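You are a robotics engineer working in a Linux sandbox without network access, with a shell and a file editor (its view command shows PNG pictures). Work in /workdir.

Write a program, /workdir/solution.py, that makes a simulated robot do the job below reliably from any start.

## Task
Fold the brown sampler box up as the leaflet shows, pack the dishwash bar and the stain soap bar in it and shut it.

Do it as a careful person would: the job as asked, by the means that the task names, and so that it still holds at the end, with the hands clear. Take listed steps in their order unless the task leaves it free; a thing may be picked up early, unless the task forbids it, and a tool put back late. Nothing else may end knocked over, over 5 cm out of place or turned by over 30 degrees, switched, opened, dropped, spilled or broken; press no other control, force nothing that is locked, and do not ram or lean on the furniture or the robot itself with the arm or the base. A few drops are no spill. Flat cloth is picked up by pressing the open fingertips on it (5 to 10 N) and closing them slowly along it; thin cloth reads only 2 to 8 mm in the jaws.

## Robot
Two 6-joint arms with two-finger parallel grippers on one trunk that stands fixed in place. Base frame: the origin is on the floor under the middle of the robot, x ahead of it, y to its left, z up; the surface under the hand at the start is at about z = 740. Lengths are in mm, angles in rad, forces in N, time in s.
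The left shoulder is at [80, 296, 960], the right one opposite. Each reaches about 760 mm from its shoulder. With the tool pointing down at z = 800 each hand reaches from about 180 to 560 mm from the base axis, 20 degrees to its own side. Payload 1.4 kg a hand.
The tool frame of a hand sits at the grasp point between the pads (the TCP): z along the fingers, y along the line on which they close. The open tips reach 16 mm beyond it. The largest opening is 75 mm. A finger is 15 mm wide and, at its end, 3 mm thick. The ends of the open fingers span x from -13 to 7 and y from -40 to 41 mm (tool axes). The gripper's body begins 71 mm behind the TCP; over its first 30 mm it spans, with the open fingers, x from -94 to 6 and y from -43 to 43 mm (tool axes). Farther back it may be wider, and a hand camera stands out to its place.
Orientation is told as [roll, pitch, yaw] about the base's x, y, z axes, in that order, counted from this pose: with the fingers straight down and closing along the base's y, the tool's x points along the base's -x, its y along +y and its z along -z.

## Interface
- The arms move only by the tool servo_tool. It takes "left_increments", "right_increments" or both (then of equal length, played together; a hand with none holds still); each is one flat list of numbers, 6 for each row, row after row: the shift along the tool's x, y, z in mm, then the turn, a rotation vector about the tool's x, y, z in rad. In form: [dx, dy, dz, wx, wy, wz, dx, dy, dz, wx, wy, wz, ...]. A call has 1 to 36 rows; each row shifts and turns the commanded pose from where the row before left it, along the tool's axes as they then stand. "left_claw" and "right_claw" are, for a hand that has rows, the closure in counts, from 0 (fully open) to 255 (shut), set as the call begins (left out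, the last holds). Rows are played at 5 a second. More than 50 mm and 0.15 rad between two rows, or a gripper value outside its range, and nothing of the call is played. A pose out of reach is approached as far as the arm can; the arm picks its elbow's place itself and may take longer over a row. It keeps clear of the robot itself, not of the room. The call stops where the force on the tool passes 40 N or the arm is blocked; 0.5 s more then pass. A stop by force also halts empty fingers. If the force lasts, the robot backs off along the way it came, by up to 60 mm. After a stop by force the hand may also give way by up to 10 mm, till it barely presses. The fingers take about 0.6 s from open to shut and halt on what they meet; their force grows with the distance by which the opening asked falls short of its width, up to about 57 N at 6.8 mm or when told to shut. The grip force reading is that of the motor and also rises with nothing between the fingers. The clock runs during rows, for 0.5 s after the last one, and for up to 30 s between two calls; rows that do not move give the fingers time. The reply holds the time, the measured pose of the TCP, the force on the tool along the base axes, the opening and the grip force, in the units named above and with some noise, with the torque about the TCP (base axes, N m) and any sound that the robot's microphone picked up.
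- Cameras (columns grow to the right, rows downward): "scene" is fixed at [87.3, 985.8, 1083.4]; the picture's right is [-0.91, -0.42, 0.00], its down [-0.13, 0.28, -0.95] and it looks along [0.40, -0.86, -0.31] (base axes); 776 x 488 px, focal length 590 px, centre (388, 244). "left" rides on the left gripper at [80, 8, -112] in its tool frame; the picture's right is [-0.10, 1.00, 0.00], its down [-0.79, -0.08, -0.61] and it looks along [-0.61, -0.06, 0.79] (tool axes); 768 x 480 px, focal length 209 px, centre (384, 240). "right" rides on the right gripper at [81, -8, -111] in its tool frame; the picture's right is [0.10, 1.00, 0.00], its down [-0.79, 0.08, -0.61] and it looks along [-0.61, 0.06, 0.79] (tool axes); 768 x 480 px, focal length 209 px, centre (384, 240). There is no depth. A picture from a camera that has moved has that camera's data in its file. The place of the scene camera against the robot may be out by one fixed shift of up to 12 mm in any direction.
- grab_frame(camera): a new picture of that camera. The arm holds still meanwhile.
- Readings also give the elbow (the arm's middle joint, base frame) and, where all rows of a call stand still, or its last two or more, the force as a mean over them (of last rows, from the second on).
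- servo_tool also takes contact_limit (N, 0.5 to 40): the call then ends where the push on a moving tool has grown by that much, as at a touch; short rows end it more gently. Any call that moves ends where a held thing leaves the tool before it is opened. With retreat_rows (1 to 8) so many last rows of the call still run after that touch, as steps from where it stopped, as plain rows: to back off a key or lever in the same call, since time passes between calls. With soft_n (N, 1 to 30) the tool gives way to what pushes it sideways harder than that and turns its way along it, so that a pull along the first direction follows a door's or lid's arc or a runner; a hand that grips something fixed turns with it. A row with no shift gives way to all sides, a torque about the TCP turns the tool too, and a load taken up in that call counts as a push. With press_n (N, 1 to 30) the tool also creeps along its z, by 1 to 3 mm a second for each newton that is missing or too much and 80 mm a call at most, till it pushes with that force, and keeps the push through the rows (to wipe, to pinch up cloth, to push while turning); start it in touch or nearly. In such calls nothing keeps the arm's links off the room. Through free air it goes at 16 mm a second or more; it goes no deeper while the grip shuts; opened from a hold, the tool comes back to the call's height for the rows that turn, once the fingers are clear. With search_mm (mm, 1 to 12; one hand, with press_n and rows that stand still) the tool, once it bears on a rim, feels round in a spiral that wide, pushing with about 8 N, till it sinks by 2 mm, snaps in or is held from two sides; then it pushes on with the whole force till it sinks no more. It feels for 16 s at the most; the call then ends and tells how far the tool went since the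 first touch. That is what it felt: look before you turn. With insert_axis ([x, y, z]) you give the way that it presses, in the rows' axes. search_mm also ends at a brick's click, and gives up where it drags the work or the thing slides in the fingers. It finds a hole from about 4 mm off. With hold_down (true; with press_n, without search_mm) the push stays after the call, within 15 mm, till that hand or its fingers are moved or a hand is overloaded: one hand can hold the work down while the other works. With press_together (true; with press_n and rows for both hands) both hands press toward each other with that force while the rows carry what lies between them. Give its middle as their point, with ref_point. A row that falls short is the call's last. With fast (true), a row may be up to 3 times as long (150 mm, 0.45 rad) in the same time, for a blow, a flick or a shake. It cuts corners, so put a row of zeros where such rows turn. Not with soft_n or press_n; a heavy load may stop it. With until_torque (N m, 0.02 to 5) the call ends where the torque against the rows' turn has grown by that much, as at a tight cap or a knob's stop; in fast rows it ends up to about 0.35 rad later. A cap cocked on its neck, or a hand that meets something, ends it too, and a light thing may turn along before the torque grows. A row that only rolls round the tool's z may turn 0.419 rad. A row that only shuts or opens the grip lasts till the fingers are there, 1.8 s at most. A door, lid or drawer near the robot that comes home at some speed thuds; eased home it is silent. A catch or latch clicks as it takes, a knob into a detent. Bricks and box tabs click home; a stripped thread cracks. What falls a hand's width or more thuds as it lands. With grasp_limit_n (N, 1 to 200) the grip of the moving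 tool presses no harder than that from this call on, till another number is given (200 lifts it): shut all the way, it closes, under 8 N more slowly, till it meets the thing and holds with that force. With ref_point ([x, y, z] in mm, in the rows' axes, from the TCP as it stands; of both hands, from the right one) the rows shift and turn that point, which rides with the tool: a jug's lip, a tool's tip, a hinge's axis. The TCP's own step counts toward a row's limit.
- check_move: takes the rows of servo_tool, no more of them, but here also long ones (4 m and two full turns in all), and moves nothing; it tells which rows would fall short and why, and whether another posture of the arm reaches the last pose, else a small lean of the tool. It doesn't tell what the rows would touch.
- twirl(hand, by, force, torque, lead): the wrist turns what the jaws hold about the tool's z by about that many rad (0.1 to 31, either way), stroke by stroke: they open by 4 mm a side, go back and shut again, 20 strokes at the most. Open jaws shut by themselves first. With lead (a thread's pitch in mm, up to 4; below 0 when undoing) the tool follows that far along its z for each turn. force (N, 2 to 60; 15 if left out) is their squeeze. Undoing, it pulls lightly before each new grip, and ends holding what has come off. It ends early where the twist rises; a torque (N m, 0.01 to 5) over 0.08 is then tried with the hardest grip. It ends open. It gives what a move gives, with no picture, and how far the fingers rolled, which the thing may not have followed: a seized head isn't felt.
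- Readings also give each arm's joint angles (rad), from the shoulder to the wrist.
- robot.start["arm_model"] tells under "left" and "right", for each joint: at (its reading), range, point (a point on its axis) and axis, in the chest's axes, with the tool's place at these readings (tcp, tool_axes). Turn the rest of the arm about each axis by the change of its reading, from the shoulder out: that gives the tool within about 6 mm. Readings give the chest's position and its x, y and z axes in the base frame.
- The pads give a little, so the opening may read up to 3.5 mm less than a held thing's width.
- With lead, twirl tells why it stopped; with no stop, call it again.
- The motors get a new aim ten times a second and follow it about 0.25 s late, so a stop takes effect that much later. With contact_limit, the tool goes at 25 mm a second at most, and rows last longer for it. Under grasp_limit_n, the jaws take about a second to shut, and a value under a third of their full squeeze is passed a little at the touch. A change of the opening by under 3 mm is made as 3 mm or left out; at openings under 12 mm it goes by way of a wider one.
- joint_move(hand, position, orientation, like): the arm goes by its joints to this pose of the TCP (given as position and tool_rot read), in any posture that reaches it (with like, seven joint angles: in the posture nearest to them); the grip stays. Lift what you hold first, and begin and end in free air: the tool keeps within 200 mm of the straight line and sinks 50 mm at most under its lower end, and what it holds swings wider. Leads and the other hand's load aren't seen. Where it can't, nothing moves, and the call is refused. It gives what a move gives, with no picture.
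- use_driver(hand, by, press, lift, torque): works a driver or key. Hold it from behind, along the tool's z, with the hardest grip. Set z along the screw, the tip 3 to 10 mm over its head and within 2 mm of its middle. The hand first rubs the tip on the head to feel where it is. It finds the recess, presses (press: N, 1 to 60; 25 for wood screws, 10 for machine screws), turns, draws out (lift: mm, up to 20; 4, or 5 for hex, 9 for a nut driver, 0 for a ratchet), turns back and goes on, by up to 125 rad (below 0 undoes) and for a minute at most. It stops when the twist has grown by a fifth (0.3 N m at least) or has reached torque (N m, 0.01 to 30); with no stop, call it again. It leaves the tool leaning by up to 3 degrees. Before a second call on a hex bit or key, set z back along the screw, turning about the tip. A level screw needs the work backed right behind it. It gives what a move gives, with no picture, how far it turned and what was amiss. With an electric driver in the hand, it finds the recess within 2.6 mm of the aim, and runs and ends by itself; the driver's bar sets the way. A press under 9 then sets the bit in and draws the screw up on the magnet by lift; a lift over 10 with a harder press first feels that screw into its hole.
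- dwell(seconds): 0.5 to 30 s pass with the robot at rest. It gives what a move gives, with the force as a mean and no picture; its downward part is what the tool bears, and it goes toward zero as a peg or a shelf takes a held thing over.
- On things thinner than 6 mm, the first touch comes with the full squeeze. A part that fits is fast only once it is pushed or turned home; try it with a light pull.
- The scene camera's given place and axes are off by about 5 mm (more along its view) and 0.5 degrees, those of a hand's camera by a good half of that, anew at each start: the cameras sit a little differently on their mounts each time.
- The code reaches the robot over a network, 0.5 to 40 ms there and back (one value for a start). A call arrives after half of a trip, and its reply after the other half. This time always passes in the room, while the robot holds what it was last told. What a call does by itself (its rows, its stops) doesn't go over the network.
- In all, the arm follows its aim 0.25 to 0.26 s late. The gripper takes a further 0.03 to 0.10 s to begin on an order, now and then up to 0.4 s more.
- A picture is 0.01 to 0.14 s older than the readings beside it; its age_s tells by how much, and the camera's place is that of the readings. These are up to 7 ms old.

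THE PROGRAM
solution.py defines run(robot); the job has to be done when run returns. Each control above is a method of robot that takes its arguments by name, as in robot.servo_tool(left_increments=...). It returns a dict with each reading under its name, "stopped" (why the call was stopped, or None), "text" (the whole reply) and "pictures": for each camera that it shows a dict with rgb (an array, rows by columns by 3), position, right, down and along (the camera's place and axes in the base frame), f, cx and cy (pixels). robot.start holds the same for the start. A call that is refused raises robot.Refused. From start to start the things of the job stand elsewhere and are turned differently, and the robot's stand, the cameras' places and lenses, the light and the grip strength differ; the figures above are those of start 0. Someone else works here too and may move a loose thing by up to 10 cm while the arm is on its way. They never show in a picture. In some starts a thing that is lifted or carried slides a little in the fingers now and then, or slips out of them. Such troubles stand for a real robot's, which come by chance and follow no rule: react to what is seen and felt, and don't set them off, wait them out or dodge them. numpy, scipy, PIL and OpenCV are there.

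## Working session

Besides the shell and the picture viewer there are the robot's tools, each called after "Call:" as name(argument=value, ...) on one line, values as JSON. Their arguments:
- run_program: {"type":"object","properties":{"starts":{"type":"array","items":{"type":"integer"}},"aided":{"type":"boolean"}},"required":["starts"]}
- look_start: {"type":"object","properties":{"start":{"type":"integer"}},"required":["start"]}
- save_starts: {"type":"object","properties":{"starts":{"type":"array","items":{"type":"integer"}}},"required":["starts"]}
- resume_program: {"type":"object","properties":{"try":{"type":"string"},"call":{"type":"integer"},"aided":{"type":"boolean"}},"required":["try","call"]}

Start 0 reads:
time_s: 0.0
left_position: [368.1, 221.0, 953.6]
left_tool_rot: [-0.005, -0.007, -0.009]
left_force: [0.0, 0.2, -0.6]
left_torque: [0.03, -0.04, -0.03]
left_gripper_width: 75.1
left_grip_force: 0.1
left_joint angles: [0.22, 0.337, 0.0, 1.532, 1.264, 1.567, 0.211]
left_elbow: [165.0, 277.0, 1209.2]
right_position: [276.9, -437.1, 952.8]
right_tool_rot: [-0.004, 0.014, -0.009]
right_force: [0.3, 0.2, 0.9]
right_torque: [-0.02, 0.03, 0.01]
right_gripper_width: 75.1
right_grip_force: 0.2
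right_joint angles: [-0.48, 0.103, 0.0, 1.829, 1.22, 1.581, -0.471]
right_elbow: [102.0, -321.9, 1223.0]
chest position: [0.0, 0.0, 959.9]
chest axes: [[1.0, 0.0, 0.0], [0.0, 1.0, 0.0], [0.0, 0.0, 1.0]]
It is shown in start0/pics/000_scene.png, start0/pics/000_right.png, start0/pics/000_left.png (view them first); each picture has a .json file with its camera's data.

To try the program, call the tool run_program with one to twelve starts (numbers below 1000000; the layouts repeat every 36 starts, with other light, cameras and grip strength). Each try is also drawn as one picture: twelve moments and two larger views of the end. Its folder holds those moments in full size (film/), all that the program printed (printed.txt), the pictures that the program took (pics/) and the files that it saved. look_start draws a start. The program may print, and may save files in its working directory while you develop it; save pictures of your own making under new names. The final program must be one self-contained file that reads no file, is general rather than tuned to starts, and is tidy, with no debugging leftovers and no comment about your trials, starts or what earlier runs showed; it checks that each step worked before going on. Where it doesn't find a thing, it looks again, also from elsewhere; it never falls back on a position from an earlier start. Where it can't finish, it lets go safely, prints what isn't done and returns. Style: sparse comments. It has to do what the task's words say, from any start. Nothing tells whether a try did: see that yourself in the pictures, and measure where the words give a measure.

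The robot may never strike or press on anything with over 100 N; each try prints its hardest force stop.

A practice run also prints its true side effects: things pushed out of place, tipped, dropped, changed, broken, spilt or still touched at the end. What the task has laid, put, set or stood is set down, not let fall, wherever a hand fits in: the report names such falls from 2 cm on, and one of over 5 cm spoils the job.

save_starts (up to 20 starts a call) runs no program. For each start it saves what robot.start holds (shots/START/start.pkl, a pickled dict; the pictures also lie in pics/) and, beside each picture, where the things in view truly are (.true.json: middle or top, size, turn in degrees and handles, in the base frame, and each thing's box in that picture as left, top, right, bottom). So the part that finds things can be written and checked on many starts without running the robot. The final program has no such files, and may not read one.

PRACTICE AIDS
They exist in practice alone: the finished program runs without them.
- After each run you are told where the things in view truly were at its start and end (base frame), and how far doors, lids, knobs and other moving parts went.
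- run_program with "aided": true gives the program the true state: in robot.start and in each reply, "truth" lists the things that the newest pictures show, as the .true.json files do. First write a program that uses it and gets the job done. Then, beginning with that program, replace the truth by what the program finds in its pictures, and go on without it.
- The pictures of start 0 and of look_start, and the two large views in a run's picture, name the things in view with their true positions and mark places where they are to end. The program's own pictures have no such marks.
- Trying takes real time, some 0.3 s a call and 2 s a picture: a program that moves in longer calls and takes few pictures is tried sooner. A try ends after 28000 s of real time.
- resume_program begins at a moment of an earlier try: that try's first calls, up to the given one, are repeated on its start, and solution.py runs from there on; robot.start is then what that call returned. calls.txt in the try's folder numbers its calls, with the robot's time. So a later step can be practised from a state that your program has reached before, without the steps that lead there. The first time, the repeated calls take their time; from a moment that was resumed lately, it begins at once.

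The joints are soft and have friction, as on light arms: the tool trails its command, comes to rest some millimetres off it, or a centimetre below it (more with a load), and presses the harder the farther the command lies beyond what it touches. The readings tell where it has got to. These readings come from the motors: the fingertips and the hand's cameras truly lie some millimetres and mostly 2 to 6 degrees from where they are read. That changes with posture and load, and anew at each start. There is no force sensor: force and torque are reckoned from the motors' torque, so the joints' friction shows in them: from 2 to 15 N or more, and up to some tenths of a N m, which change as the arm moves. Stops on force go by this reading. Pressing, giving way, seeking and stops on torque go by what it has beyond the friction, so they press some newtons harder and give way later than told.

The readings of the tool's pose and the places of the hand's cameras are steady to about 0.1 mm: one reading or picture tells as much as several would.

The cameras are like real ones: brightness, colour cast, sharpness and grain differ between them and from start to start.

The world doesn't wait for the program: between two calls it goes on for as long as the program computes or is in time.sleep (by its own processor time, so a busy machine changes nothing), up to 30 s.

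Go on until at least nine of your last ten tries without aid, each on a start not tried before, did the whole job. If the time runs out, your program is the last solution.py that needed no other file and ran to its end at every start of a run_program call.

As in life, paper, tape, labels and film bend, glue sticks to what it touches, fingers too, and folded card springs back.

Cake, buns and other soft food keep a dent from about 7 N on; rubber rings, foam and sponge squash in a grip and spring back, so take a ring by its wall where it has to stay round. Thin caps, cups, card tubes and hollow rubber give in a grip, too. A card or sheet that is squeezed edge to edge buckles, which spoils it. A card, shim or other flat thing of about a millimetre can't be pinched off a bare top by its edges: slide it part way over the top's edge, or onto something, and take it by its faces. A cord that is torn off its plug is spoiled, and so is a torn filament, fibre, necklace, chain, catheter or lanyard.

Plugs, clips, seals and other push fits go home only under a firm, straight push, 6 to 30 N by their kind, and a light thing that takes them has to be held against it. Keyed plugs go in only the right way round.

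```bash
cd /workdir; ls -laR . | head -50; cat start0/pics/*.json; nproc; free -g; python3 -V
```

```text
.:
total 16
drwxr-xr-x  4 agent agent 4096 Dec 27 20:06 .
drwxr-xr-x 22 root  root  4096 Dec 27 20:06 ..
drwxr-xr-x  2 agent agent 4096 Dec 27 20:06 pics
drwxr-xr-x  3 agent agent 4096 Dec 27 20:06 start0

./pics:
total 8
drwxr-xr-x 2 agent agent 4096 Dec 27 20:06 .
drwxr-xr-x 4 agent agent 4096 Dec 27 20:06 ..

./start0:
total 12
drwxr-xr-x 3 agent agent 4096 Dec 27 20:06 .
drwxr-xr-x 4 agent agent 4096 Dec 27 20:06 ..
drwxr-xr-x 2 agent agent 4096 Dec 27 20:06 pics

./start0/pics:
total 1704
drwxr-xr-x 2 agent agent   4096 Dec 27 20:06 .
drwxr-xr-x 3 agent agent   4096 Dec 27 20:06 ..
-rw-r--r-- 1 agent agent    198 Jan  1  1970 000_left.json
-rw-r--r-- 1 agent agent 569354 Jan  1  1970 000_left.png
-rw-r--r-- 1 agent agent    197 Jan  1  1970 000_right.json
-rw-r--r-- 1 agent agent 571871 Jan  1  1970 000_right.png
-rw-r--r-- 1 agent agent    194 Jan  1  1970 000_scene.json
-rw-r--r-- 1 agent agent 575073 Jan  1  1970 000_scene.png
{"position": [286.6, 230.6, 1064.4], "right": [0.1077, 0.9942, -0.0035], "down": [0.7823, -0.0825, 0.6174], "along": [0.6135, -0.0693, -0.7866], "f": 208.6, "cx": 384.0, "cy": 240.0, "age_s": 0.039}{"position": [197.6, -444.6, 1065.9], "right": [-0.0867, 0.9962, -0.0023], "down": [0.7954, 0.0706, 0.602], "along": [0.5999, 0.0503, -0.7985], "f": 208.6, "cx": 384.0, "cy": 240.0, "age_s": 0.046}{"position": [87.3, 985.8, 1083.4], "right": [-0.9087, -0.4175, 0.0], "down": [-0.1287, 0.28, -0.9513], "along": [0.3972, -0.8644, -0.3082], "f": 590.1, "cx": 388.0, "cy": 244.0, "age_s": 0.055}2
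               total        used        free      shared  buff/cache   available
Mem:               3           0           3           0           0           3
Swap:              0           0           0
Python 3.13.15
```

View /workdir/start0/pics/000_scene.png

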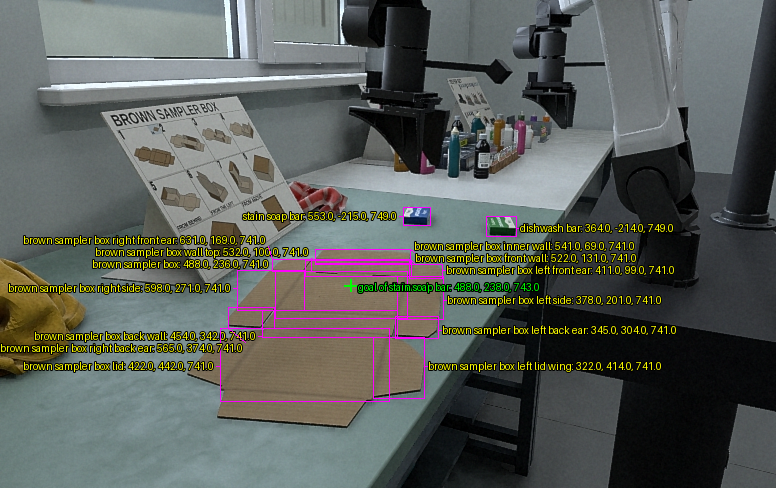

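View /workdir/start0/pics/000_right.png

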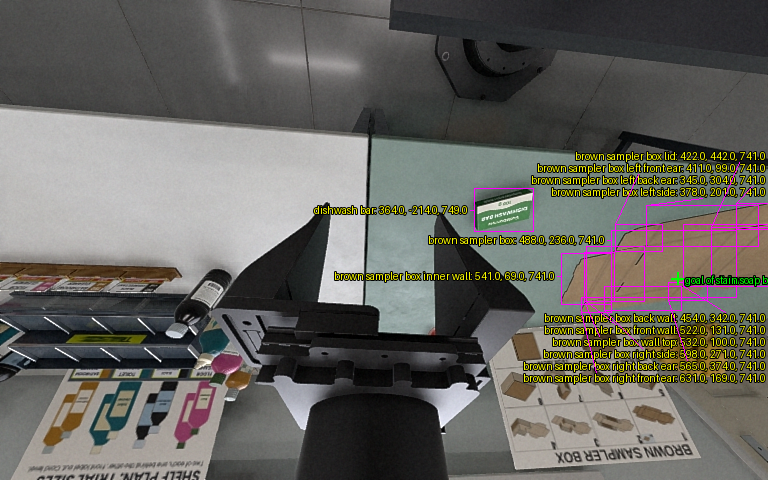

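View /workdir/start0/pics/000_left.png

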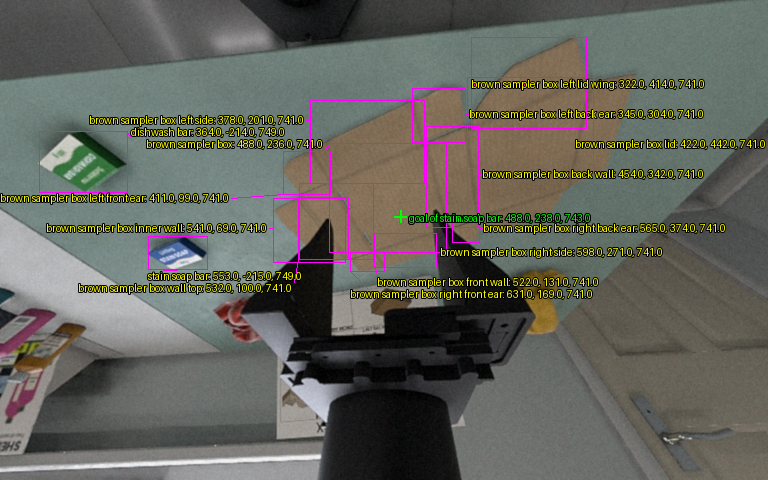

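Call:
save_starts(starts=[0,1,2,3,4,5,6,7,8,9,10,11,12,13,14,15,16,17,18,19])

```text
shots/0: start.pkl, pics/000_scene.true.json, pics/000_right.true.json, pics/000_left.true.json
shots/1: start.pkl, pics/000_scene.true.json, pics/000_right.true.json, pics/000_left.true.json
shots/2: start.pkl, pics/000_scene.true.json, pics/000_right.true.json, pics/000_left.true.json
shots/3: start.pkl, pics/000_scene.true.json, pics/000_right.true.json, pics/000_left.true.json
shots/4: start.pkl, pics/000_scene.true.json, pics/000_right.true.json, pics/000_left.true.json
shots/5: start.pkl, pics/000_scene.true.json, pics/000_right.true.json, pics/000_left.true.json
shots/6: start.pkl, pics/000_scene.true.json, pics/000_right.true.json, pics/000_left.true.json
shots/7: start.pkl, pics/000_scene.true.json, pics/000_right.true.json, pics/000_left.true.json
shots/8: start.pkl, pics/000_scene.true.json, pics/000_right.true.json, pics/000_left.true.json
shots/9: start.pkl, pics/000_scene.true.json, pics/000_right.true.json, pics/000_left.true.json
shots/10: start.pkl, pics/000_scene.true.json, pics/000_right.true.json, pics/000_left.true.json
shots/11: start.pkl, pics/000_scene.true.json, pics/000_right.true.json, pics/000_left.true.json
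shots/12: start.pkl, pics/000_scene.true.json, pics/000_right.true.json, pics/000_left.true.json
shots/13: start.pkl, pics/000_scene.true.json, pics/000_right.true.json, pics/000_left.true.json
shots/14: start.pkl, pics/000_scene.true.json, pics/000_right.true.json, pics/000_left.true.json
shots/15: start.pkl, pics/000_scene.true.json, pics/000_right.true.json, pics/000_left.true.json
shots/16: start.pkl, pics/000_scene.true.json, pics/000_right.true.json, pics/000_left.true.json
shots/17: start.pkl, pics/000_scene.true.json, pics/000_right.true.json, pics/000_left.true.json
shots/18: start.pkl, pics/000_scene.true.json, pics/000_right.true.json, pics/000_left.true.json
shots/19: start.pkl, pics/000_scene.true.json, pics/000_right.true.json, pics/000_left.true.json
```

Call:
save_starts(starts=[20,21,22,23,24,25,26,27,28,29,30,31,32,33,34,35])

```text
shots/20: start.pkl, pics/000_scene.true.json, pics/000_right.true.json, pics/000_left.true.json
shots/21: start.pkl, pics/000_scene.true.json, pics/000_right.true.json, pics/000_left.true.json
shots/22: start.pkl, pics/000_scene.true.json, pics/000_right.true.json, pics/000_left.true.json
shots/23: start.pkl, pics/000_scene.true.json, pics/000_right.true.json, pics/000_left.true.json
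shots/24: start.pkl, pics/000_scene.true.json, pics/000_right.true.json, pics/000_left.true.json
shots/25: start.pkl, pics/000_scene.true.json, pics/000_right.true.json, pics/000_left.true.json
shots/26: start.pkl, pics/000_scene.true.json, pics/000_right.true.json, pics/000_left.true.json
shots/27: start.pkl, pics/000_scene.true.json, pics/000_right.true.json, pics/000_left.true.json
shots/28: start.pkl, pics/000_scene.true.json, pics/000_right.true.json, pics/000_left.true.json
shots/29: start.pkl, pics/000_scene.true.json, pics/000_right.true.json, pics/000_left.true.json
shots/30: start.pkl, pics/000_scene.true.json, pics/000_right.true.json, pics/000_left.true.json
shots/31: start.pkl, pics/000_scene.true.json, pics/000_right.true.json, pics/000_left.true.json
shots/32: start.pkl, pics/000_scene.true.json, pics/000_right.true.json, pics/000_left.true.json
shots/33: start.pkl, pics/000_scene.true.json, pics/000_right.true.json, pics/000_left.true.json
shots/34: start.pkl, pics/000_scene.true.json, pics/000_right.true.json, pics/000_left.true.json
shots/35: start.pkl, pics/000_scene.true.json, pics/000_right.true.json, pics/000_left.true.json
```

```bash
cd /workdir; ls -la shots/0 shots/0/pics; cat shots/0/pics/000_scene.true.json; echo; python3 -c "
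import pickle
d=pickle.load(open('shots/0/start.pkl','rb'))
for k,v in d.items():
    if k=='pictures':
        for c,p in v.items(): print(c,{a:(b if a!='rgb' else b.shape) for a,b in p.items()})
    else: print(k,':',v)
"; pip list 2>/dev/null
```

```text
shots/0:
total 3288
drwxr-xr-x  3 agent agent    4096 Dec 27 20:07 .
drwxr-xr-x 38 agent agent    4096 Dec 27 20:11 ..
drwxr-xr-x  2 agent agent    4096 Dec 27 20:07 pics
-rw-r--r--  1 agent agent 3352536 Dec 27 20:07 start.pkl

shots/0/pics:
total 1724
drwxr-xr-x 2 agent agent   4096 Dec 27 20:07 .
drwxr-xr-x 3 agent agent   4096 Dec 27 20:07 ..
-rw-r--r-- 1 agent agent    198 Jan  1  1970 000_left.json
-rw-r--r-- 1 agent agent 576248 Jan  1  1970 000_left.png
-rw-r--r-- 1 agent agent   3505 Jan  1  1970 000_left.true.json
-rw-r--r-- 1 agent agent    197 Jan  1  1970 000_right.json
-rw-r--r-- 1 agent agent 576047 Jan  1  1970 000_right.png
-rw-r--r-- 1 agent agent   3451 Jan  1  1970 000_right.true.json
-rw-r--r-- 1 agent agent    194 Jan  1  1970 000_scene.json
-rw-r--r-- 1 agent agent 575604 Jan  1  1970 000_scene.png
-rw-r--r-- 1 agent agent   3509 Jan  1  1970 000_scene.true.json
{"time_s": 0.0, "things": [{"name": "brown sampler box", "centre": [488.0, 236.0, 741.0], "size": [173.0, 163.0, 3.0], "yaw": 18.0, "tilt": 0, "foot_top_z": [740.0, 743.0], "box": [275, 271, 407, 318]}, {"name": "dishwash bar", "centre": [364.0, -214.0, 749.0], "size": [88.0, 52.0, 18.0], "yaw": -69.0, "tilt": 0, "foot_top_z": [740.0, 758.0], "box": [486, 216, 516, 236]}, {"name": "brown sampler box inside", "top": [488.0, 238.0, 743.0], "size": [146.0, 126.0], "yaw": 18.0}, {"name": "stain soap bar", "centre": [553.0, -215.0, 749.0], "size": [88.0, 52.0, 18.0], "yaw": 106.0, "tilt": 0, "foot_top_z": [740.0, 758.0], "box": [403, 207, 430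, 225]}, {"name": "brown sampler box left side", "centre": [378.0, 201.0, 741.0], "moves": "turns", "axis": [-0.3, 0.95, 0.0], "pivot": [406.0, 210.0, 741.0], "now": -0.0, "shut_open": [90.0, 0.0], "box": [397, 276, 443, 319]}, {"name": "brown sampler box left back ear", "centre": [345.0, 304.0, 741.0], "handles": [[349.0, 329.0, 741.0]], "moves": "turns", "axis": [0.95, 0.3, 0.0], "pivot": [354.0, 275.0, 741.0], "now": 0.0, "shut_open": [90.0, 0.0], "box": [395, 316, 438, 338]}, {"name": "brown sampler box left front ear", "centre": [411.0, 99.0, 741.0], "handles": [[428.0, 81.0, 741.0]], "moves": "turns", "axis": [-0.95, -0.3, 0.0], "pivot": [401.0, 126.0, 741.0], "now": -0.0, "shut_open": [90.0, 0.0], "box": [409, 264, 442, 278]}, {"name": "brown sampler box back wall", "centre": [454.0, 342.0, 741.0], "moves": "turns", "axis": [0.95, 0.3, 0.0], "pivot": [463.0, 314.0, 741.0], "now": -0.0, "shut_open": [90.0, 0.0], "box": [262, 310, 397, 337]}, {"name": "brown sampler box front wall", "centre": [522.0, 131.0, 741.0], "moves": "turns", "axis": [-0.95, -0.3, 0.0], "pivot": [513.0, 159.0, 741.0], "now": -0.0, "shut_open": [90.0, 0.0], "box": [305, 260, 411, 276]}, {"name": "brown sampler box left lid wing", "centre": [322.0, 414.0, 741.0], "handles": [[299.0, 421.0, 741.0]], "moves": "turns", "axis": [-0.3, 0.95, 0.0], "pivot": [344.0, 418.0, 741.0], "now": 0.0, "shut_open": [90.0, 0.0], "box": [373, 337, 424, 398]}, {"name": "brown sampler box wall top", "centre": [532.0, 100.0, 741.0], "moves": "turns", "axis": [-0.95, -0.3, 0.0], "pivot": [531.0, 103.0, 741.0], "now": -0.0, "shut_open": [90.0, 0.0], "box": [315, 259, 409, 264]}, {"name": "brown sampler box lid", "centre": [422.0, 442.0, 741.0], "moves": "turns", "axis": [0.95, 0.3, 0.0], "pivot": [446.0, 369.0, 741.0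], "now": 0.0, "shut_open": [90.0, 0.0], "box": [220, 328, 389, 401]}, {"name": "brown sampler box inner wall", "centre": [541.0, 69.0, 741.0], "handles": [[548.0, 50.0, 741.0]], "moves": "turns", "axis": [-0.95, -0.3, 0.0], "pivot": [533.0, 97.0, 741.0], "now": 0.0, "shut_open": [90.0, 0.0], "box": [315, 249, 410, 263]}, {"name": "brown sampler box right side", "centre": [598.0, 271.0, 741.0], "moves": "turns", "axis": [0.3, -0.95, 0.0], "pivot": [571.0, 263.0, 741.0], "now": -0.0, "shut_open": [90.0, 0.0], "box": [237, 270, 304, 310]}, {"name": "brown sampler box right back ear", "centre": [565.0, 374.0, 741.0], "handles": [[555.0, 394.0, 741.0]], "moves": "turns", "axis": [0.95, 0.3, 0.0], "pivot": [575.0, 346.0, 741.0], "now": 0.0, "shut_open": [90.0, 0.0], "box": [228, 307, 274, 328]}, {"name": "brown sampler box right front ear", "centre": [631.0, 169.0, 741.0], "handles": [[634.0, 146.0, 741.0]], "moves": "turns", "axis": [-0.95, -0.3, 0.0], "pivot": [623.0, 197.0, 741.0], "now": -0.0, "shut_open": [90.0, 0.0], "box": [272, 259, 311, 271]}]}
stopped : None
text : time_s: 0.0
left_position: [368.1, 221.0, 953.6]
left_tool_rot: [-0.005, -0.007, -0.009]
left_force: [0.0, 0.2, -0.6]
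left_torque: [0.03, -0.04, -0.03]
left_gripper_width: 75.1
left_grip_force: 0.1
left_joint angles: [0.22, 0.337, 0.0, 1.532, 1.264, 1.567, 0.211]
left_elbow: [165.0, 277.0, 1209.2]
right_position: [276.9, -437.1, 952.8]
right_tool_rot: [-0.004, 0.014, -0.009]
right_force: [0.3, 0.2, 0.9]
right_torque: [-0.02, 0.03, 0.01]
right_gripper_width: 75.1
right_grip_force: 0.2
right_joint angles: [-0.48, 0.103, 0.0, 1.829, 1.22, 1.581, -0.471]
right_elbow: [102.0, -321.9, 1223.0]
chest position: [0.0, 0.0, 959.9]
chest axes: [[1.0, 0.0, 0.0], [0.0, 1.0, 0.0], [0.0, 0.0, 1.0]]
time_s : 0.0
left_position : [368.1, 221.0, 953.6]
left_tool_rot : [-0.005, -0.007, -0.009]
left_force : [0.0, 0.2, -0.6]
left_torque : [0.03, -0.04, -0.03]
left_gripper_width : 75.1
left_grip_force : 0.1
left_joint angles : [0.22, 0.337, 0.0, 1.532, 1.264, 1.567, 0.211]
left_elbow : [165.0, 277.0, 1209.2]
right_position : [276.9, -437.1, 952.8]
right_tool_rot : [-0.004, 0.014, -0.009]
right_force : [0.3, 0.2, 0.9]
right_torque : [-0.02, 0.03, 0.01]
right_gripper_width : 75.1
right_grip_force : 0.2
right_joint angles : [-0.48, 0.103, 0.0, 1.829, 1.22, 1.581, -0.471]
right_elbow : [102.0, -321.9, 1223.0]
chest position : [0.0, 0.0, 959.9]
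chest axes : [[1.0, 0.0, 0.0], [0.0, 1.0, 0.0], [0.0, 0.0, 1.0]]
scene {'position': array([  87.3,  985.8, 1083.4]), 'right': array([-0.9087, -0.4175,  0.    ]), 'down': array([-0.1287,  0.28  , -0.9513]), 'along': array([ 0.3972, -0.8644, -0.3082]), 'f': 590.1, 'cx': 388.0, 'cy': 244.0, 'age_s': 0.055, 'rgb': (488, 776, 3)}
right {'position': array([ 197.6, -444.6, 1065.9]), 'right': array([-0.0867,  0.9962, -0.0023]), 'down': array([0.7954, 0.0706, 0.602 ]), 'along': array([ 0.5999,  0.0503, -0.7985]), 'f': 208.6, 'cx': 384.0, 'cy': 240.0, 'age_s': 0.046, 'rgb': (480, 768, 3)}
left {'position': array([ 286.6,  230.6, 1064.4]), 'right': array([ 0.1077,  0.9942, -0.0035]), 'down': array([ 0.7823, -0.0825,  0.6174]), 'along': array([ 0.6135, -0.0693, -0.7866]), 'f': 208.6, 'cx': 384.0, 'cy': 240.0, 'age_s': 0.039, 'rgb': (480, 768, 3)}
arm_model : {'left': {'at': [0.21939, 0.33755, 0.0, 1.53257, 1.26414, 1.56678, 0.21049], 'range': [[-2.58309, 3.01942], [-1.53589, 2.05949], [0.0, 0.0], [0.03491, 3.05433], [-1.53589, 1.53589], [0.03491, 3.10669], [-2.05949, 2.05949]], 'point': [[60.0, 300.0, -40.9], [79.5, 295.6, 0.0], [79.5, 295.6, 0.0], [164.9, 276.6, 249.1], [410.6, 221.8, 234.1], [449.7, 213.1, 160.4], [411.4, 221.5, 124.9]], 'axis': [[0.0, 0.0, -1.0], [0.2176, 0.976, 0.0], [0.0, 0.0, 0.0], [0.2176, 0.976, 0.0], [0.2176, 0.976, 0.0], [0.976, -0.2176, 0.0072], [-0.0062, 0.0054, 1.0]], 'slides': [False, False, False, False, False, False, False], 'tcp': [368.2, 221.2, -6.4], 'tool_axes': [[-0.9999, 0.0088, -0.0063], [0.0089, 0.9999, -0.0054], [0.0062, -0.0054, -1.0]]}, 'right': {'at': [-0.48014, 0.10245, 0.0, 1.82893, 1.22016, 1.58057, -0.47054], 'range': [[-2.58309, 3.01942], [-1.53589, 2.05949], [0.0, 0.0], [0.03491, 3.05433], [-1.53589, 1.53589], [0.03491, 3.10669], [-2.05949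, 2.05949]], 'point': [[60.0, -300.0, -40.9], [77.7, -309.2, 0.0], [77.7, -309.2, 0.0], [101.7, -321.7, 262.6], [323.8, -437.4, 232.4], [358.2, -455.3, 158.0], [322.7, -437.2, 123.1]], 'axis': [[0.0, 0.0, 1.0], [0.4619, 0.8869, 0.0], [0.0, 0.0, 0.0], [0.4619, 0.8869, 0.0], [0.4619, 0.8869, 0.0], [-0.8869, 0.4619, 0.0097], [-0.0132, -0.0042, -0.9999]], 'slides': [False, False, False, False, False, False, False], 'tcp': [276.9, -437.3, -7.3], 'tool_axes': [[-0.9999, 0.0096, 0.0131], [0.0095, 0.9999, -0.0043], [-0.0132, -0.0042, -0.9999]]}}
```

View /workdir/shots/0/pics/000_scene.png

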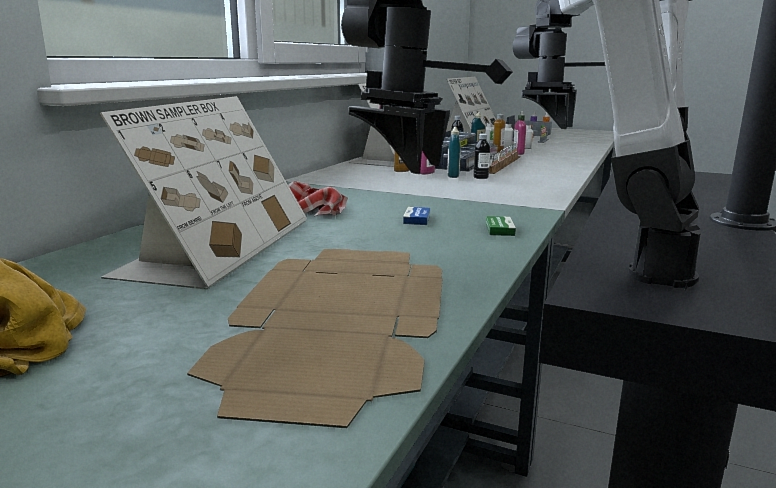

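```bash
cd /workdir; mkdir -p dev; cat > dev/tab.py <<'E'
import json,pickle,numpy as np
from PIL import Image
for s in range(36):
    th={}
    for c in ('scene','left','right'):
        for t in json.load(open(f'shots/{s}/pics/000_{c}.true.json'))['things']: th[t['name']]=t
    d=pickle.load(open(f'shots/{s}/start.pkl','rb'))
    b=th['brown sampler box']
    oth=[(n,t['centre'][:2],t.get('yaw'),t.get('size')) for n,t in th.items() if not n.startswith('brown sampler')]
    print(s,b['centre'],b['size'],b['yaw'],oth,len(th),np.round(d['left_position']),np.round(d['right_position']),d['pictures']['scene']['position'],d['chest position'])
ims=[Image.open(f'shots/{s}/pics/000_scene.png').resize((517,325)) for s in range(36)]
for k in range(3):
    W=Image.new('RGB',(517*3,325*4))
    for i in range(12): W.paste(ims[k*12+i],((i%3)*517,(i//3)*325))
    W.save(f'dev/sheet{k}.png')
E
python3 dev/tab.py; python3 -c "
import sys,pkgutil
print([m.name for m in pkgutil.iter_modules() if not m.name.startswith('_') and 'site-packages' in str(m.module_finder)])"; which gcc g++ cc
```

```text
0 [488.0, 236.0, 741.0] [173.0, 163.0, 3.0] 18.0 [('dishwash bar', [364.0, -214.0], -69.0, [88.0, 52.0, 18.0]), ('stain soap bar', [553.0, -215.0], 106.0, [88.0, 52.0, 18.0])] 16 [368. 221. 954.] [ 277. -437.  953.] [  87.3  985.8 1083.4] [0.0, 0.0, 959.9]
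1 [378.0, 344.0, 741.0] [173.0, 163.0, 3.0] 0.0 [('dishwash bar', [299.0, -233.0], 21.0, [88.0, 52.0, 18.0]), ('stain soap bar', [479.0, -234.0], -166.0, [88.0, 52.0, 18.0])] 16 [305. 253. 979.] [ 296. -397.  952.] [ 179.4 1070.2 1272.6] [0.1, -0.0, 960.1]
2 [500.0, 200.0, 741.0] [173.0, 163.0, 3.0] -23.0 [('dishwash bar', [493.0, -235.0], -10.0, [88.0, 52.0, 18.0]), ('stain soap bar', [634.0, -219.0], -55.0, [88.0, 52.0, 18.0])] 11 [314. 538. 954.] [ 270. -453.  954.] [-1.0000e+00  1.1901e+03  1.3962e+03] [0.0, -0.1, 960.1]
3 [387.0, 181.0, 741.0] [173.0, 163.0, 3.0] 22.0 [('dishwash bar', [340.0, -275.0], 78.0, [88.0, 52.0, 18.0]), ('stain soap bar', [466.0, -262.0], -20.0, [88.0, 52.0, 18.0])] 16 [276. 439. 953.] [ 340. -203.  954.] [  50.5  974.3 1046.7] [0.1, 0.0, 960.2]
4 [494.0, 226.0, 741.0] [173.0, 163.0, 3.0] 140.0 [('dishwash bar', [358.0, -318.0], -124.0, [88.0, 52.0, 18.0]), ('stain soap bar', [499.0, -303.0], -93.0, [88.0, 52.0, 18.0])] 16 [355. 172. 954.] [ 311. -121.  954.] [ 519.4  854.6 1231.3] [0.1, 0.1, 960.0]
5 [489.0, 118.0, 741.0] [173.0, 163.0, 3.0] 41.0 [('dishwash bar', [348.0, -279.0], -180.0, [88.0, 52.0, 18.0]), ('stain soap bar', [540.0, -249.0], -45.0, [88.0, 52.0, 18.0])] 16 [282. 430. 954.] [ 330. -220. 1003.] [ 514.1  926.7 1154.4] [0.1, 0.3, 960.0]
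6 [468.0, 211.0, 741.0] [173.0, 163.0, 3.0] -5.0 [('dishwash bar', [466.0, -197.0], -20.0, [88.0, 52.0, 18.0]), ('stain soap bar', [594.0, -228.0], 8.0, [88.0, 52.0, 18.0])] 16 [353. 178. 954.] [ 259. -461.  999.] [-106.6  741.8 1314.6] [-0.2, -0.1, 959.8]
7 [450.0, 190.0, 741.0] [173.0, 163.0, 3.0] 152.0 [('dishwash bar', [332.0, -189.0], -8.0, [88.0, 52.0, 18.0]), ('stain soap bar', [467.0, -188.0], -38.0, [88.0, 52.0, 18.0]), ('trial disinfectant bottle', [510.0, -755.0], 40.0, [45.0, 45.0, 132.0])] 16 [306. 132. 995.] [ 346. -500.  954.] [  -3.9 -872.9 1127.7] [0.1, 0.0, 959.8]
8 [465.0, 196.0, 741.0] [173.0, 163.0, 3.0] 10.0 [('dishwash bar', [355.0, -190.0], -93.0, [88.0, 52.0, 18.0]), ('stain soap bar', [505.0, -212.0], 140.0, [88.0, 52.0, 18.0])] 16 [ 305.  135. 1018.] [265. -66. 979.] [ 188.1  995.6 1171.4] [0.0, -0.1, 960.1]
9 [438.0, 55.0, 741.0] [173.0, 163.0, 3.0] 17.0 [('dishwash bar', [372.0, -289.0], 108.0, [88.0, 52.0, 18.0]), ('stain soap bar', [485.0, -244.0], 111.0, [88.0, 52.0, 18.0]), ('yellow t-shirt', [748.0, 509.0], None, None)] 12 [359. 475. 953.] [ 231. -492. 1013.] [ 359.6 -948.2 1098.9] [0.1, 0.1, 959.8]
10 [476.0, 279.0, 741.0] [173.0, 163.0, 3.0] 160.0 [('dishwash bar', [471.0, -206.0], 6.0, [88.0, 52.0, 18.0]), ('stain soap bar', [620.0, -205.0], 43.0, [88.0, 52.0, 18.0])] 16 [359. 224. 953.] [ 343. -505.  952.] [  26.1  824.9 1152.8] [0.1, -0.0, 960.0]
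11 [380.0, 252.0, 741.0] [173.0, 163.0, 3.0] -178.0 [('dishwash bar', [330.0, -207.0], 118.0, [88.0, 52.0, 18.0]), ('stain soap bar', [508.0, -198.0], 39.0, [88.0, 52.0, 18.0])] 16 [289. 168. 990.] [ 283. -423.  978.] [ -33.5  834.6 1054.7] [-0.1, -0.2, 959.8]
12 [475.0, 403.0, 741.0] [173.0, 163.0, 3.0] -12.0 [('dishwash bar', [358.0, -131.0], 162.0, [88.0, 52.0, 18.0]), ('stain soap bar', [535.0, -122.0], 120.0, [88.0, 52.0, 18.0])] 16 [307. 310. 954.] [ 298. -397.  953.] [ 248.8 1188.5 1093.2] [0.1, -0.0, 959.9]
13 [452.0, 91.0, 741.0] [173.0, 163.0, 3.0] 4.0 [('dishwash bar', [325.0, -253.0], 169.0, [88.0, 52.0, 18.0]), ('stain soap bar', [450.0, -267.0], 138.0, [88.0, 52.0, 18.0])] 16 [287. 418. 994.] [ 333. -216.  953.] [  14.1  798.1 1121.5] [0.0, 0.0, 960.0]
14 [479.0, -24.0, 741.0] [173.0, 163.0, 3.0] -20.0 [('dishwash bar', [386.0, -325.0], 80.0, [88.0, 52.0, 18.0]), ('stain soap bar', [534.0, -369.0], 174.0, [88.0, 52.0, 18.0])] 16 [305. 377. 951.] [ 334. -322.  953.] [ -135.7 -1048.3  1189.7] [0.1, -0.1, 960.0]
15 [358.0, 248.0, 741.0] [173.0, 163.0, 3.0] -20.0 [('dishwash bar', [321.0, -289.0], -87.0, [88.0, 52.0, 18.0]), ('stain soap bar', [417.0, -263.0], 0.0, [88.0, 52.0, 18.0]), ('box leaflet', [713.0, 158.0], -93.0, [420.0, 193.0, 265.0])] 16 [317. 105. 954.] [ 316. -110.  954.] [1.0000e+00 1.3085e+03 1.2928e+03] [0.1, -0.2, 960.3]
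16 [466.0, 60.0, 741.0] [173.0, 163.0, 3.0] 34.0 [('dishwash bar', [423.0, -315.0], -37.0, [88.0, 52.0, 18.0]), ('stain soap bar', [607.0, -315.0], -131.0, [88.0, 52.0, 18.0])] 16 [284. 421. 977.] [ 315. -239.  954.] [  97.7 -795.3 1100.7] [-0.1, -0.1, 960.0]
17 [405.0, -54.0, 741.0] [173.0, 163.0, 3.0] 7.0 [('dishwash bar', [375.0, -379.0], 129.0, [88.0, 52.0, 18.0]), ('stain soap bar', [530.0, -364.0], -17.0, [88.0, 52.0, 18.0])] 16 [273.  25. 954.] [ 182. -528.  985.] [ 263.5 -985.  1105.4] [0.0, 0.1, 960.1]
18 [456.0, 145.0, 741.0] [173.0, 163.0, 3.0] -9.0 [('dishwash bar', [365.0, -337.0], 43.0, [88.0, 52.0, 18.0]), ('stain soap bar', [510.0, -321.0], 82.0, [88.0, 52.0, 18.0]), ('trial disinfectant bottle', [560.0, -855.0], 40.0, [45.0, 45.0, 132.0])] 14 [287. 417. 989.] [ 277. -573.  954.] [   30.8 -1296.   1240.7] [-0.1, -0.0, 960.0]
19 [527.0, 232.0, 741.0] [173.0, 163.0, 3.0] -170.0 [('dishwash bar', [466.0, -248.0], 38.0, [88.0, 52.0, 18.0]), ('stain soap bar', [618.0, -279.0], -18.0, [88.0, 52.0, 18.0])] 9 [251. 474. 982.] [ 270. -449. 1013.] [ 398.4 1276.1 1334.5] [-0.0, -0.0, 960.0]
20 [457.0, 128.0, 741.0] [173.0, 163.0, 3.0] 41.0 [('dishwash bar', [356.0, -187.0], -161.0, [88.0, 52.0, 18.0]), ('stain soap bar', [497.0, -214.0], -48.0, [88.0, 52.0, 18.0])] 16 [ 273.  444. 1002.] [ 353. -178.  954.] [ 165.9  911.6 1150.6] [0.0, -0.0, 960.2]
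21 [416.0, 132.0, 741.0] [173.0, 163.0, 3.0] 6.0 [('dishwash bar', [389.0, -262.0], 141.0, [88.0, 52.0, 18.0]), ('stain soap bar', [535.0, -272.0], 47.0, [88.0, 52.0, 18.0])] 16 [310. 128. 983.] [ 314. -542.  955.] [ -50.1  818.1 1085.7] [0.2, 0.0, 960.0]
22 [478.0, 284.0, 741.0] [173.0, 163.0, 3.0] -171.0 [('dishwash bar', [455.0, -285.0], -163.0, [88.0, 52.0, 18.0]), ('stain soap bar', [597.0, -274.0], 5.0, [88.0, 52.0, 18.0])] 16 [314. 119. 954.] [ 328. -523.  954.] [ 101.6 1180.4 1391.5] [-0.1, 0.1, 960.1]
23 [390.0, 134.0, 741.0] [173.0, 163.0, 3.0] -35.0 [('dishwash bar', [352.0, -268.0], 16.0, [88.0, 52.0, 18.0]), ('stain soap bar', [469.0, -246.0], 31.0, [88.0, 52.0, 18.0])] 16 [ 257.   92. 1002.] [ 322. -233.  953.] [ 331.9  889.6 1239. ] [0.0, 0.1, 960.0]
24 [461.0, 190.0, 741.0] [173.0, 163.0, 3.0] -173.0 [('dishwash bar', [347.0, -257.0], -45.0, [88.0, 52.0, 18.0]), ('stain soap bar', [503.0, -266.0], 109.0, [88.0, 52.0, 18.0])] 16 [318. 110. 989.] [ 362. -162.  954.] [ 361.9 -850.6 1065.8] [-0.1, -0.0, 960.2]
25 [410.0, 338.0, 741.0] [173.0, 163.0, 3.0] -168.0 [('dishwash bar', [290.0, -161.0], 107.0, [88.0, 52.0, 18.0]), ('stain soap bar', [415.0, -163.0], -130.0, [88.0, 52.0, 18.0])] 16 [364. 365. 954.] [273.  12. 954.] [ 410.7 -757.3 1114.2] [-0.1, 0.2, 960.1]
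26 [472.0, 278.0, 741.0] [173.0, 163.0, 3.0] -28.0 [('dishwash bar', [397.0, -185.0], -65.0, [88.0, 52.0, 18.0]), ('stain soap bar', [546.0, -237.0], 43.0, [88.0, 52.0, 18.0]), ('trial disinfectant bottle', [560.0, -755.0], 40.0, [45.0, 45.0, 132.0])] 15 [310. 541. 954.] [ 272. -451.  954.] [ -97.9 1319.7 1126.8] [-0.1, 0.0, 959.9]
27 [398.0, 155.0, 741.0] [173.0, 163.0, 3.0] -14.0 [('dishwash bar', [328.0, -309.0], -22.0, [88.0, 52.0, 18.0]), ('stain soap bar', [515.0, -315.0], 112.0, [88.0, 52.0, 18.0])] 15 [287. 422. 953.] [ 227. -496. 1000.] [ -254.6 -1549.5  1276. ] [0.2, -0.0, 960.1]
28 [392.0, 160.0, 741.0] [173.0, 163.0, 3.0] -26.0 [('dishwash bar', [308.0, -327.0], -80.0, [88.0, 52.0, 18.0]), ('stain soap bar', [451.0, -291.0], 14.0, [88.0, 52.0, 18.0])] 16 [ 252.  103. 1015.] [ 249. -475. 1018.] [  53.7 -892.5 1055.3] [0.0, -0.0, 960.0]
29 [403.0, 181.0, 741.0] [173.0, 163.0, 3.0] 10.0 [('dishwash bar', [337.0, -229.0], 128.0, [88.0, 52.0, 18.0]), ('stain soap bar', [487.0, -201.0], -88.0, [88.0, 52.0, 18.0]), ('trial disinfectant bottle', [510.0, -755.0], 40.0, [45.0, 45.0, 132.0])] 16 [ 297.  153. 1001.] [ 340. -508.  953.] [ 245.1  971.6 1141.3] [0.0, -0.0, 960.0]
30 [446.0, 84.0, 741.0] [173.0, 163.0, 3.0] 7.0 [('dishwash bar', [375.0, -151.0], -36.0, [88.0, 52.0, 18.0]), ('stain soap bar', [582.0, -185.0], 8.0, [88.0, 52.0, 18.0]), ('trial disinfectant bottle', [560.0, -705.0], 40.0, [45.0, 45.0, 132.0])] 13 [274. 444. 952.] [ 245. -478.  988.] [ 290.   912.  1093.5] [-0.1, 0.0, 960.0]
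31 [473.0, 203.0, 741.0] [173.0, 163.0, 3.0] -162.0 [('dishwash bar', [459.0, -229.0], -90.0, [88.0, 52.0, 18.0]), ('stain soap bar', [578.0, -282.0], -36.0, [88.0, 52.0, 18.0])] 16 [361. 164. 954.] [ 336. -514.  953.] [ 187.1 1213.  1126.9] [-0.1, -0.0, 960.0]
32 [496.0, 232.0, 741.0] [173.0, 163.0, 3.0] 24.0 [('dishwash bar', [426.0, -181.0], 43.0, [88.0, 52.0, 18.0]), ('stain soap bar', [617.0, -221.0], -100.0, [88.0, 52.0, 18.0])] 16 [354. 170. 954.] [ 264. -455.  993.] [ -39.5  891.1 1151.4] [-0.0, -0.0, 960.1]
33 [332.0, 156.0, 741.0] [173.0, 163.0, 3.0] 180.0 [('dishwash bar', [245.0, -287.0], 18.0, [88.0, 52.0, 18.0]), ('stain soap bar', [465.0, -335.0], 164.0, [88.0, 52.0, 18.0])] 16 [274.  31. 997.] [ 220. -501. 1013.] [ -14.5 1121.8 1157. ] [-0.2, 0.1, 959.9]
34 [373.0, 263.0, 741.0] [173.0, 163.0, 3.0] -13.0 [('dishwash bar', [302.0, -188.0], 135.0, [88.0, 52.0, 18.0]), ('stain soap bar', [472.0, -210.0], 64.0, [88.0, 52.0, 18.0]), ('trial disinfectant bottle', [460.0, -755.0], 40.0, [45.0, 45.0, 132.0])] 16 [306. 132. 954.] [ 272. -444.  953.] [ 135.1  976.7 1295.6] [0.1, 0.0, 960.0]
35 [483.0, 277.0, 741.0] [173.0, 163.0, 3.0] -151.0 [('dishwash bar', [362.0, -193.0], -86.0, [88.0, 52.0, 18.0]), ('stain soap bar', [608.0, -176.0], 162.0, [88.0, 52.0, 18.0])] 16 [374. 210. 954.] [ 286. -422.  953.] [-174.9  674.3 1213.2] [-0.1, 0.0, 960.0]
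['OpenGL', 'PIL', 'absl', 'etils', 'fsspec', 'glfw', 'importlib_resources', 'mujoco', 'numpy', 'scipy', 'typing_extensions', 'zipp']which: no gcc in (/usr/local/sbin:/usr/local/bin:/usr/sbin:/usr/bin:/sbin:/bin)
which: no g++ in (/usr/local/sbin:/usr/local/bin:/usr/sbin:/usr/bin:/sbin:/bin)
which: no cc in (/usr/local/sbin:/usr/local/bin:/usr/sbin:/usr/bin:/sbin:/bin)
```

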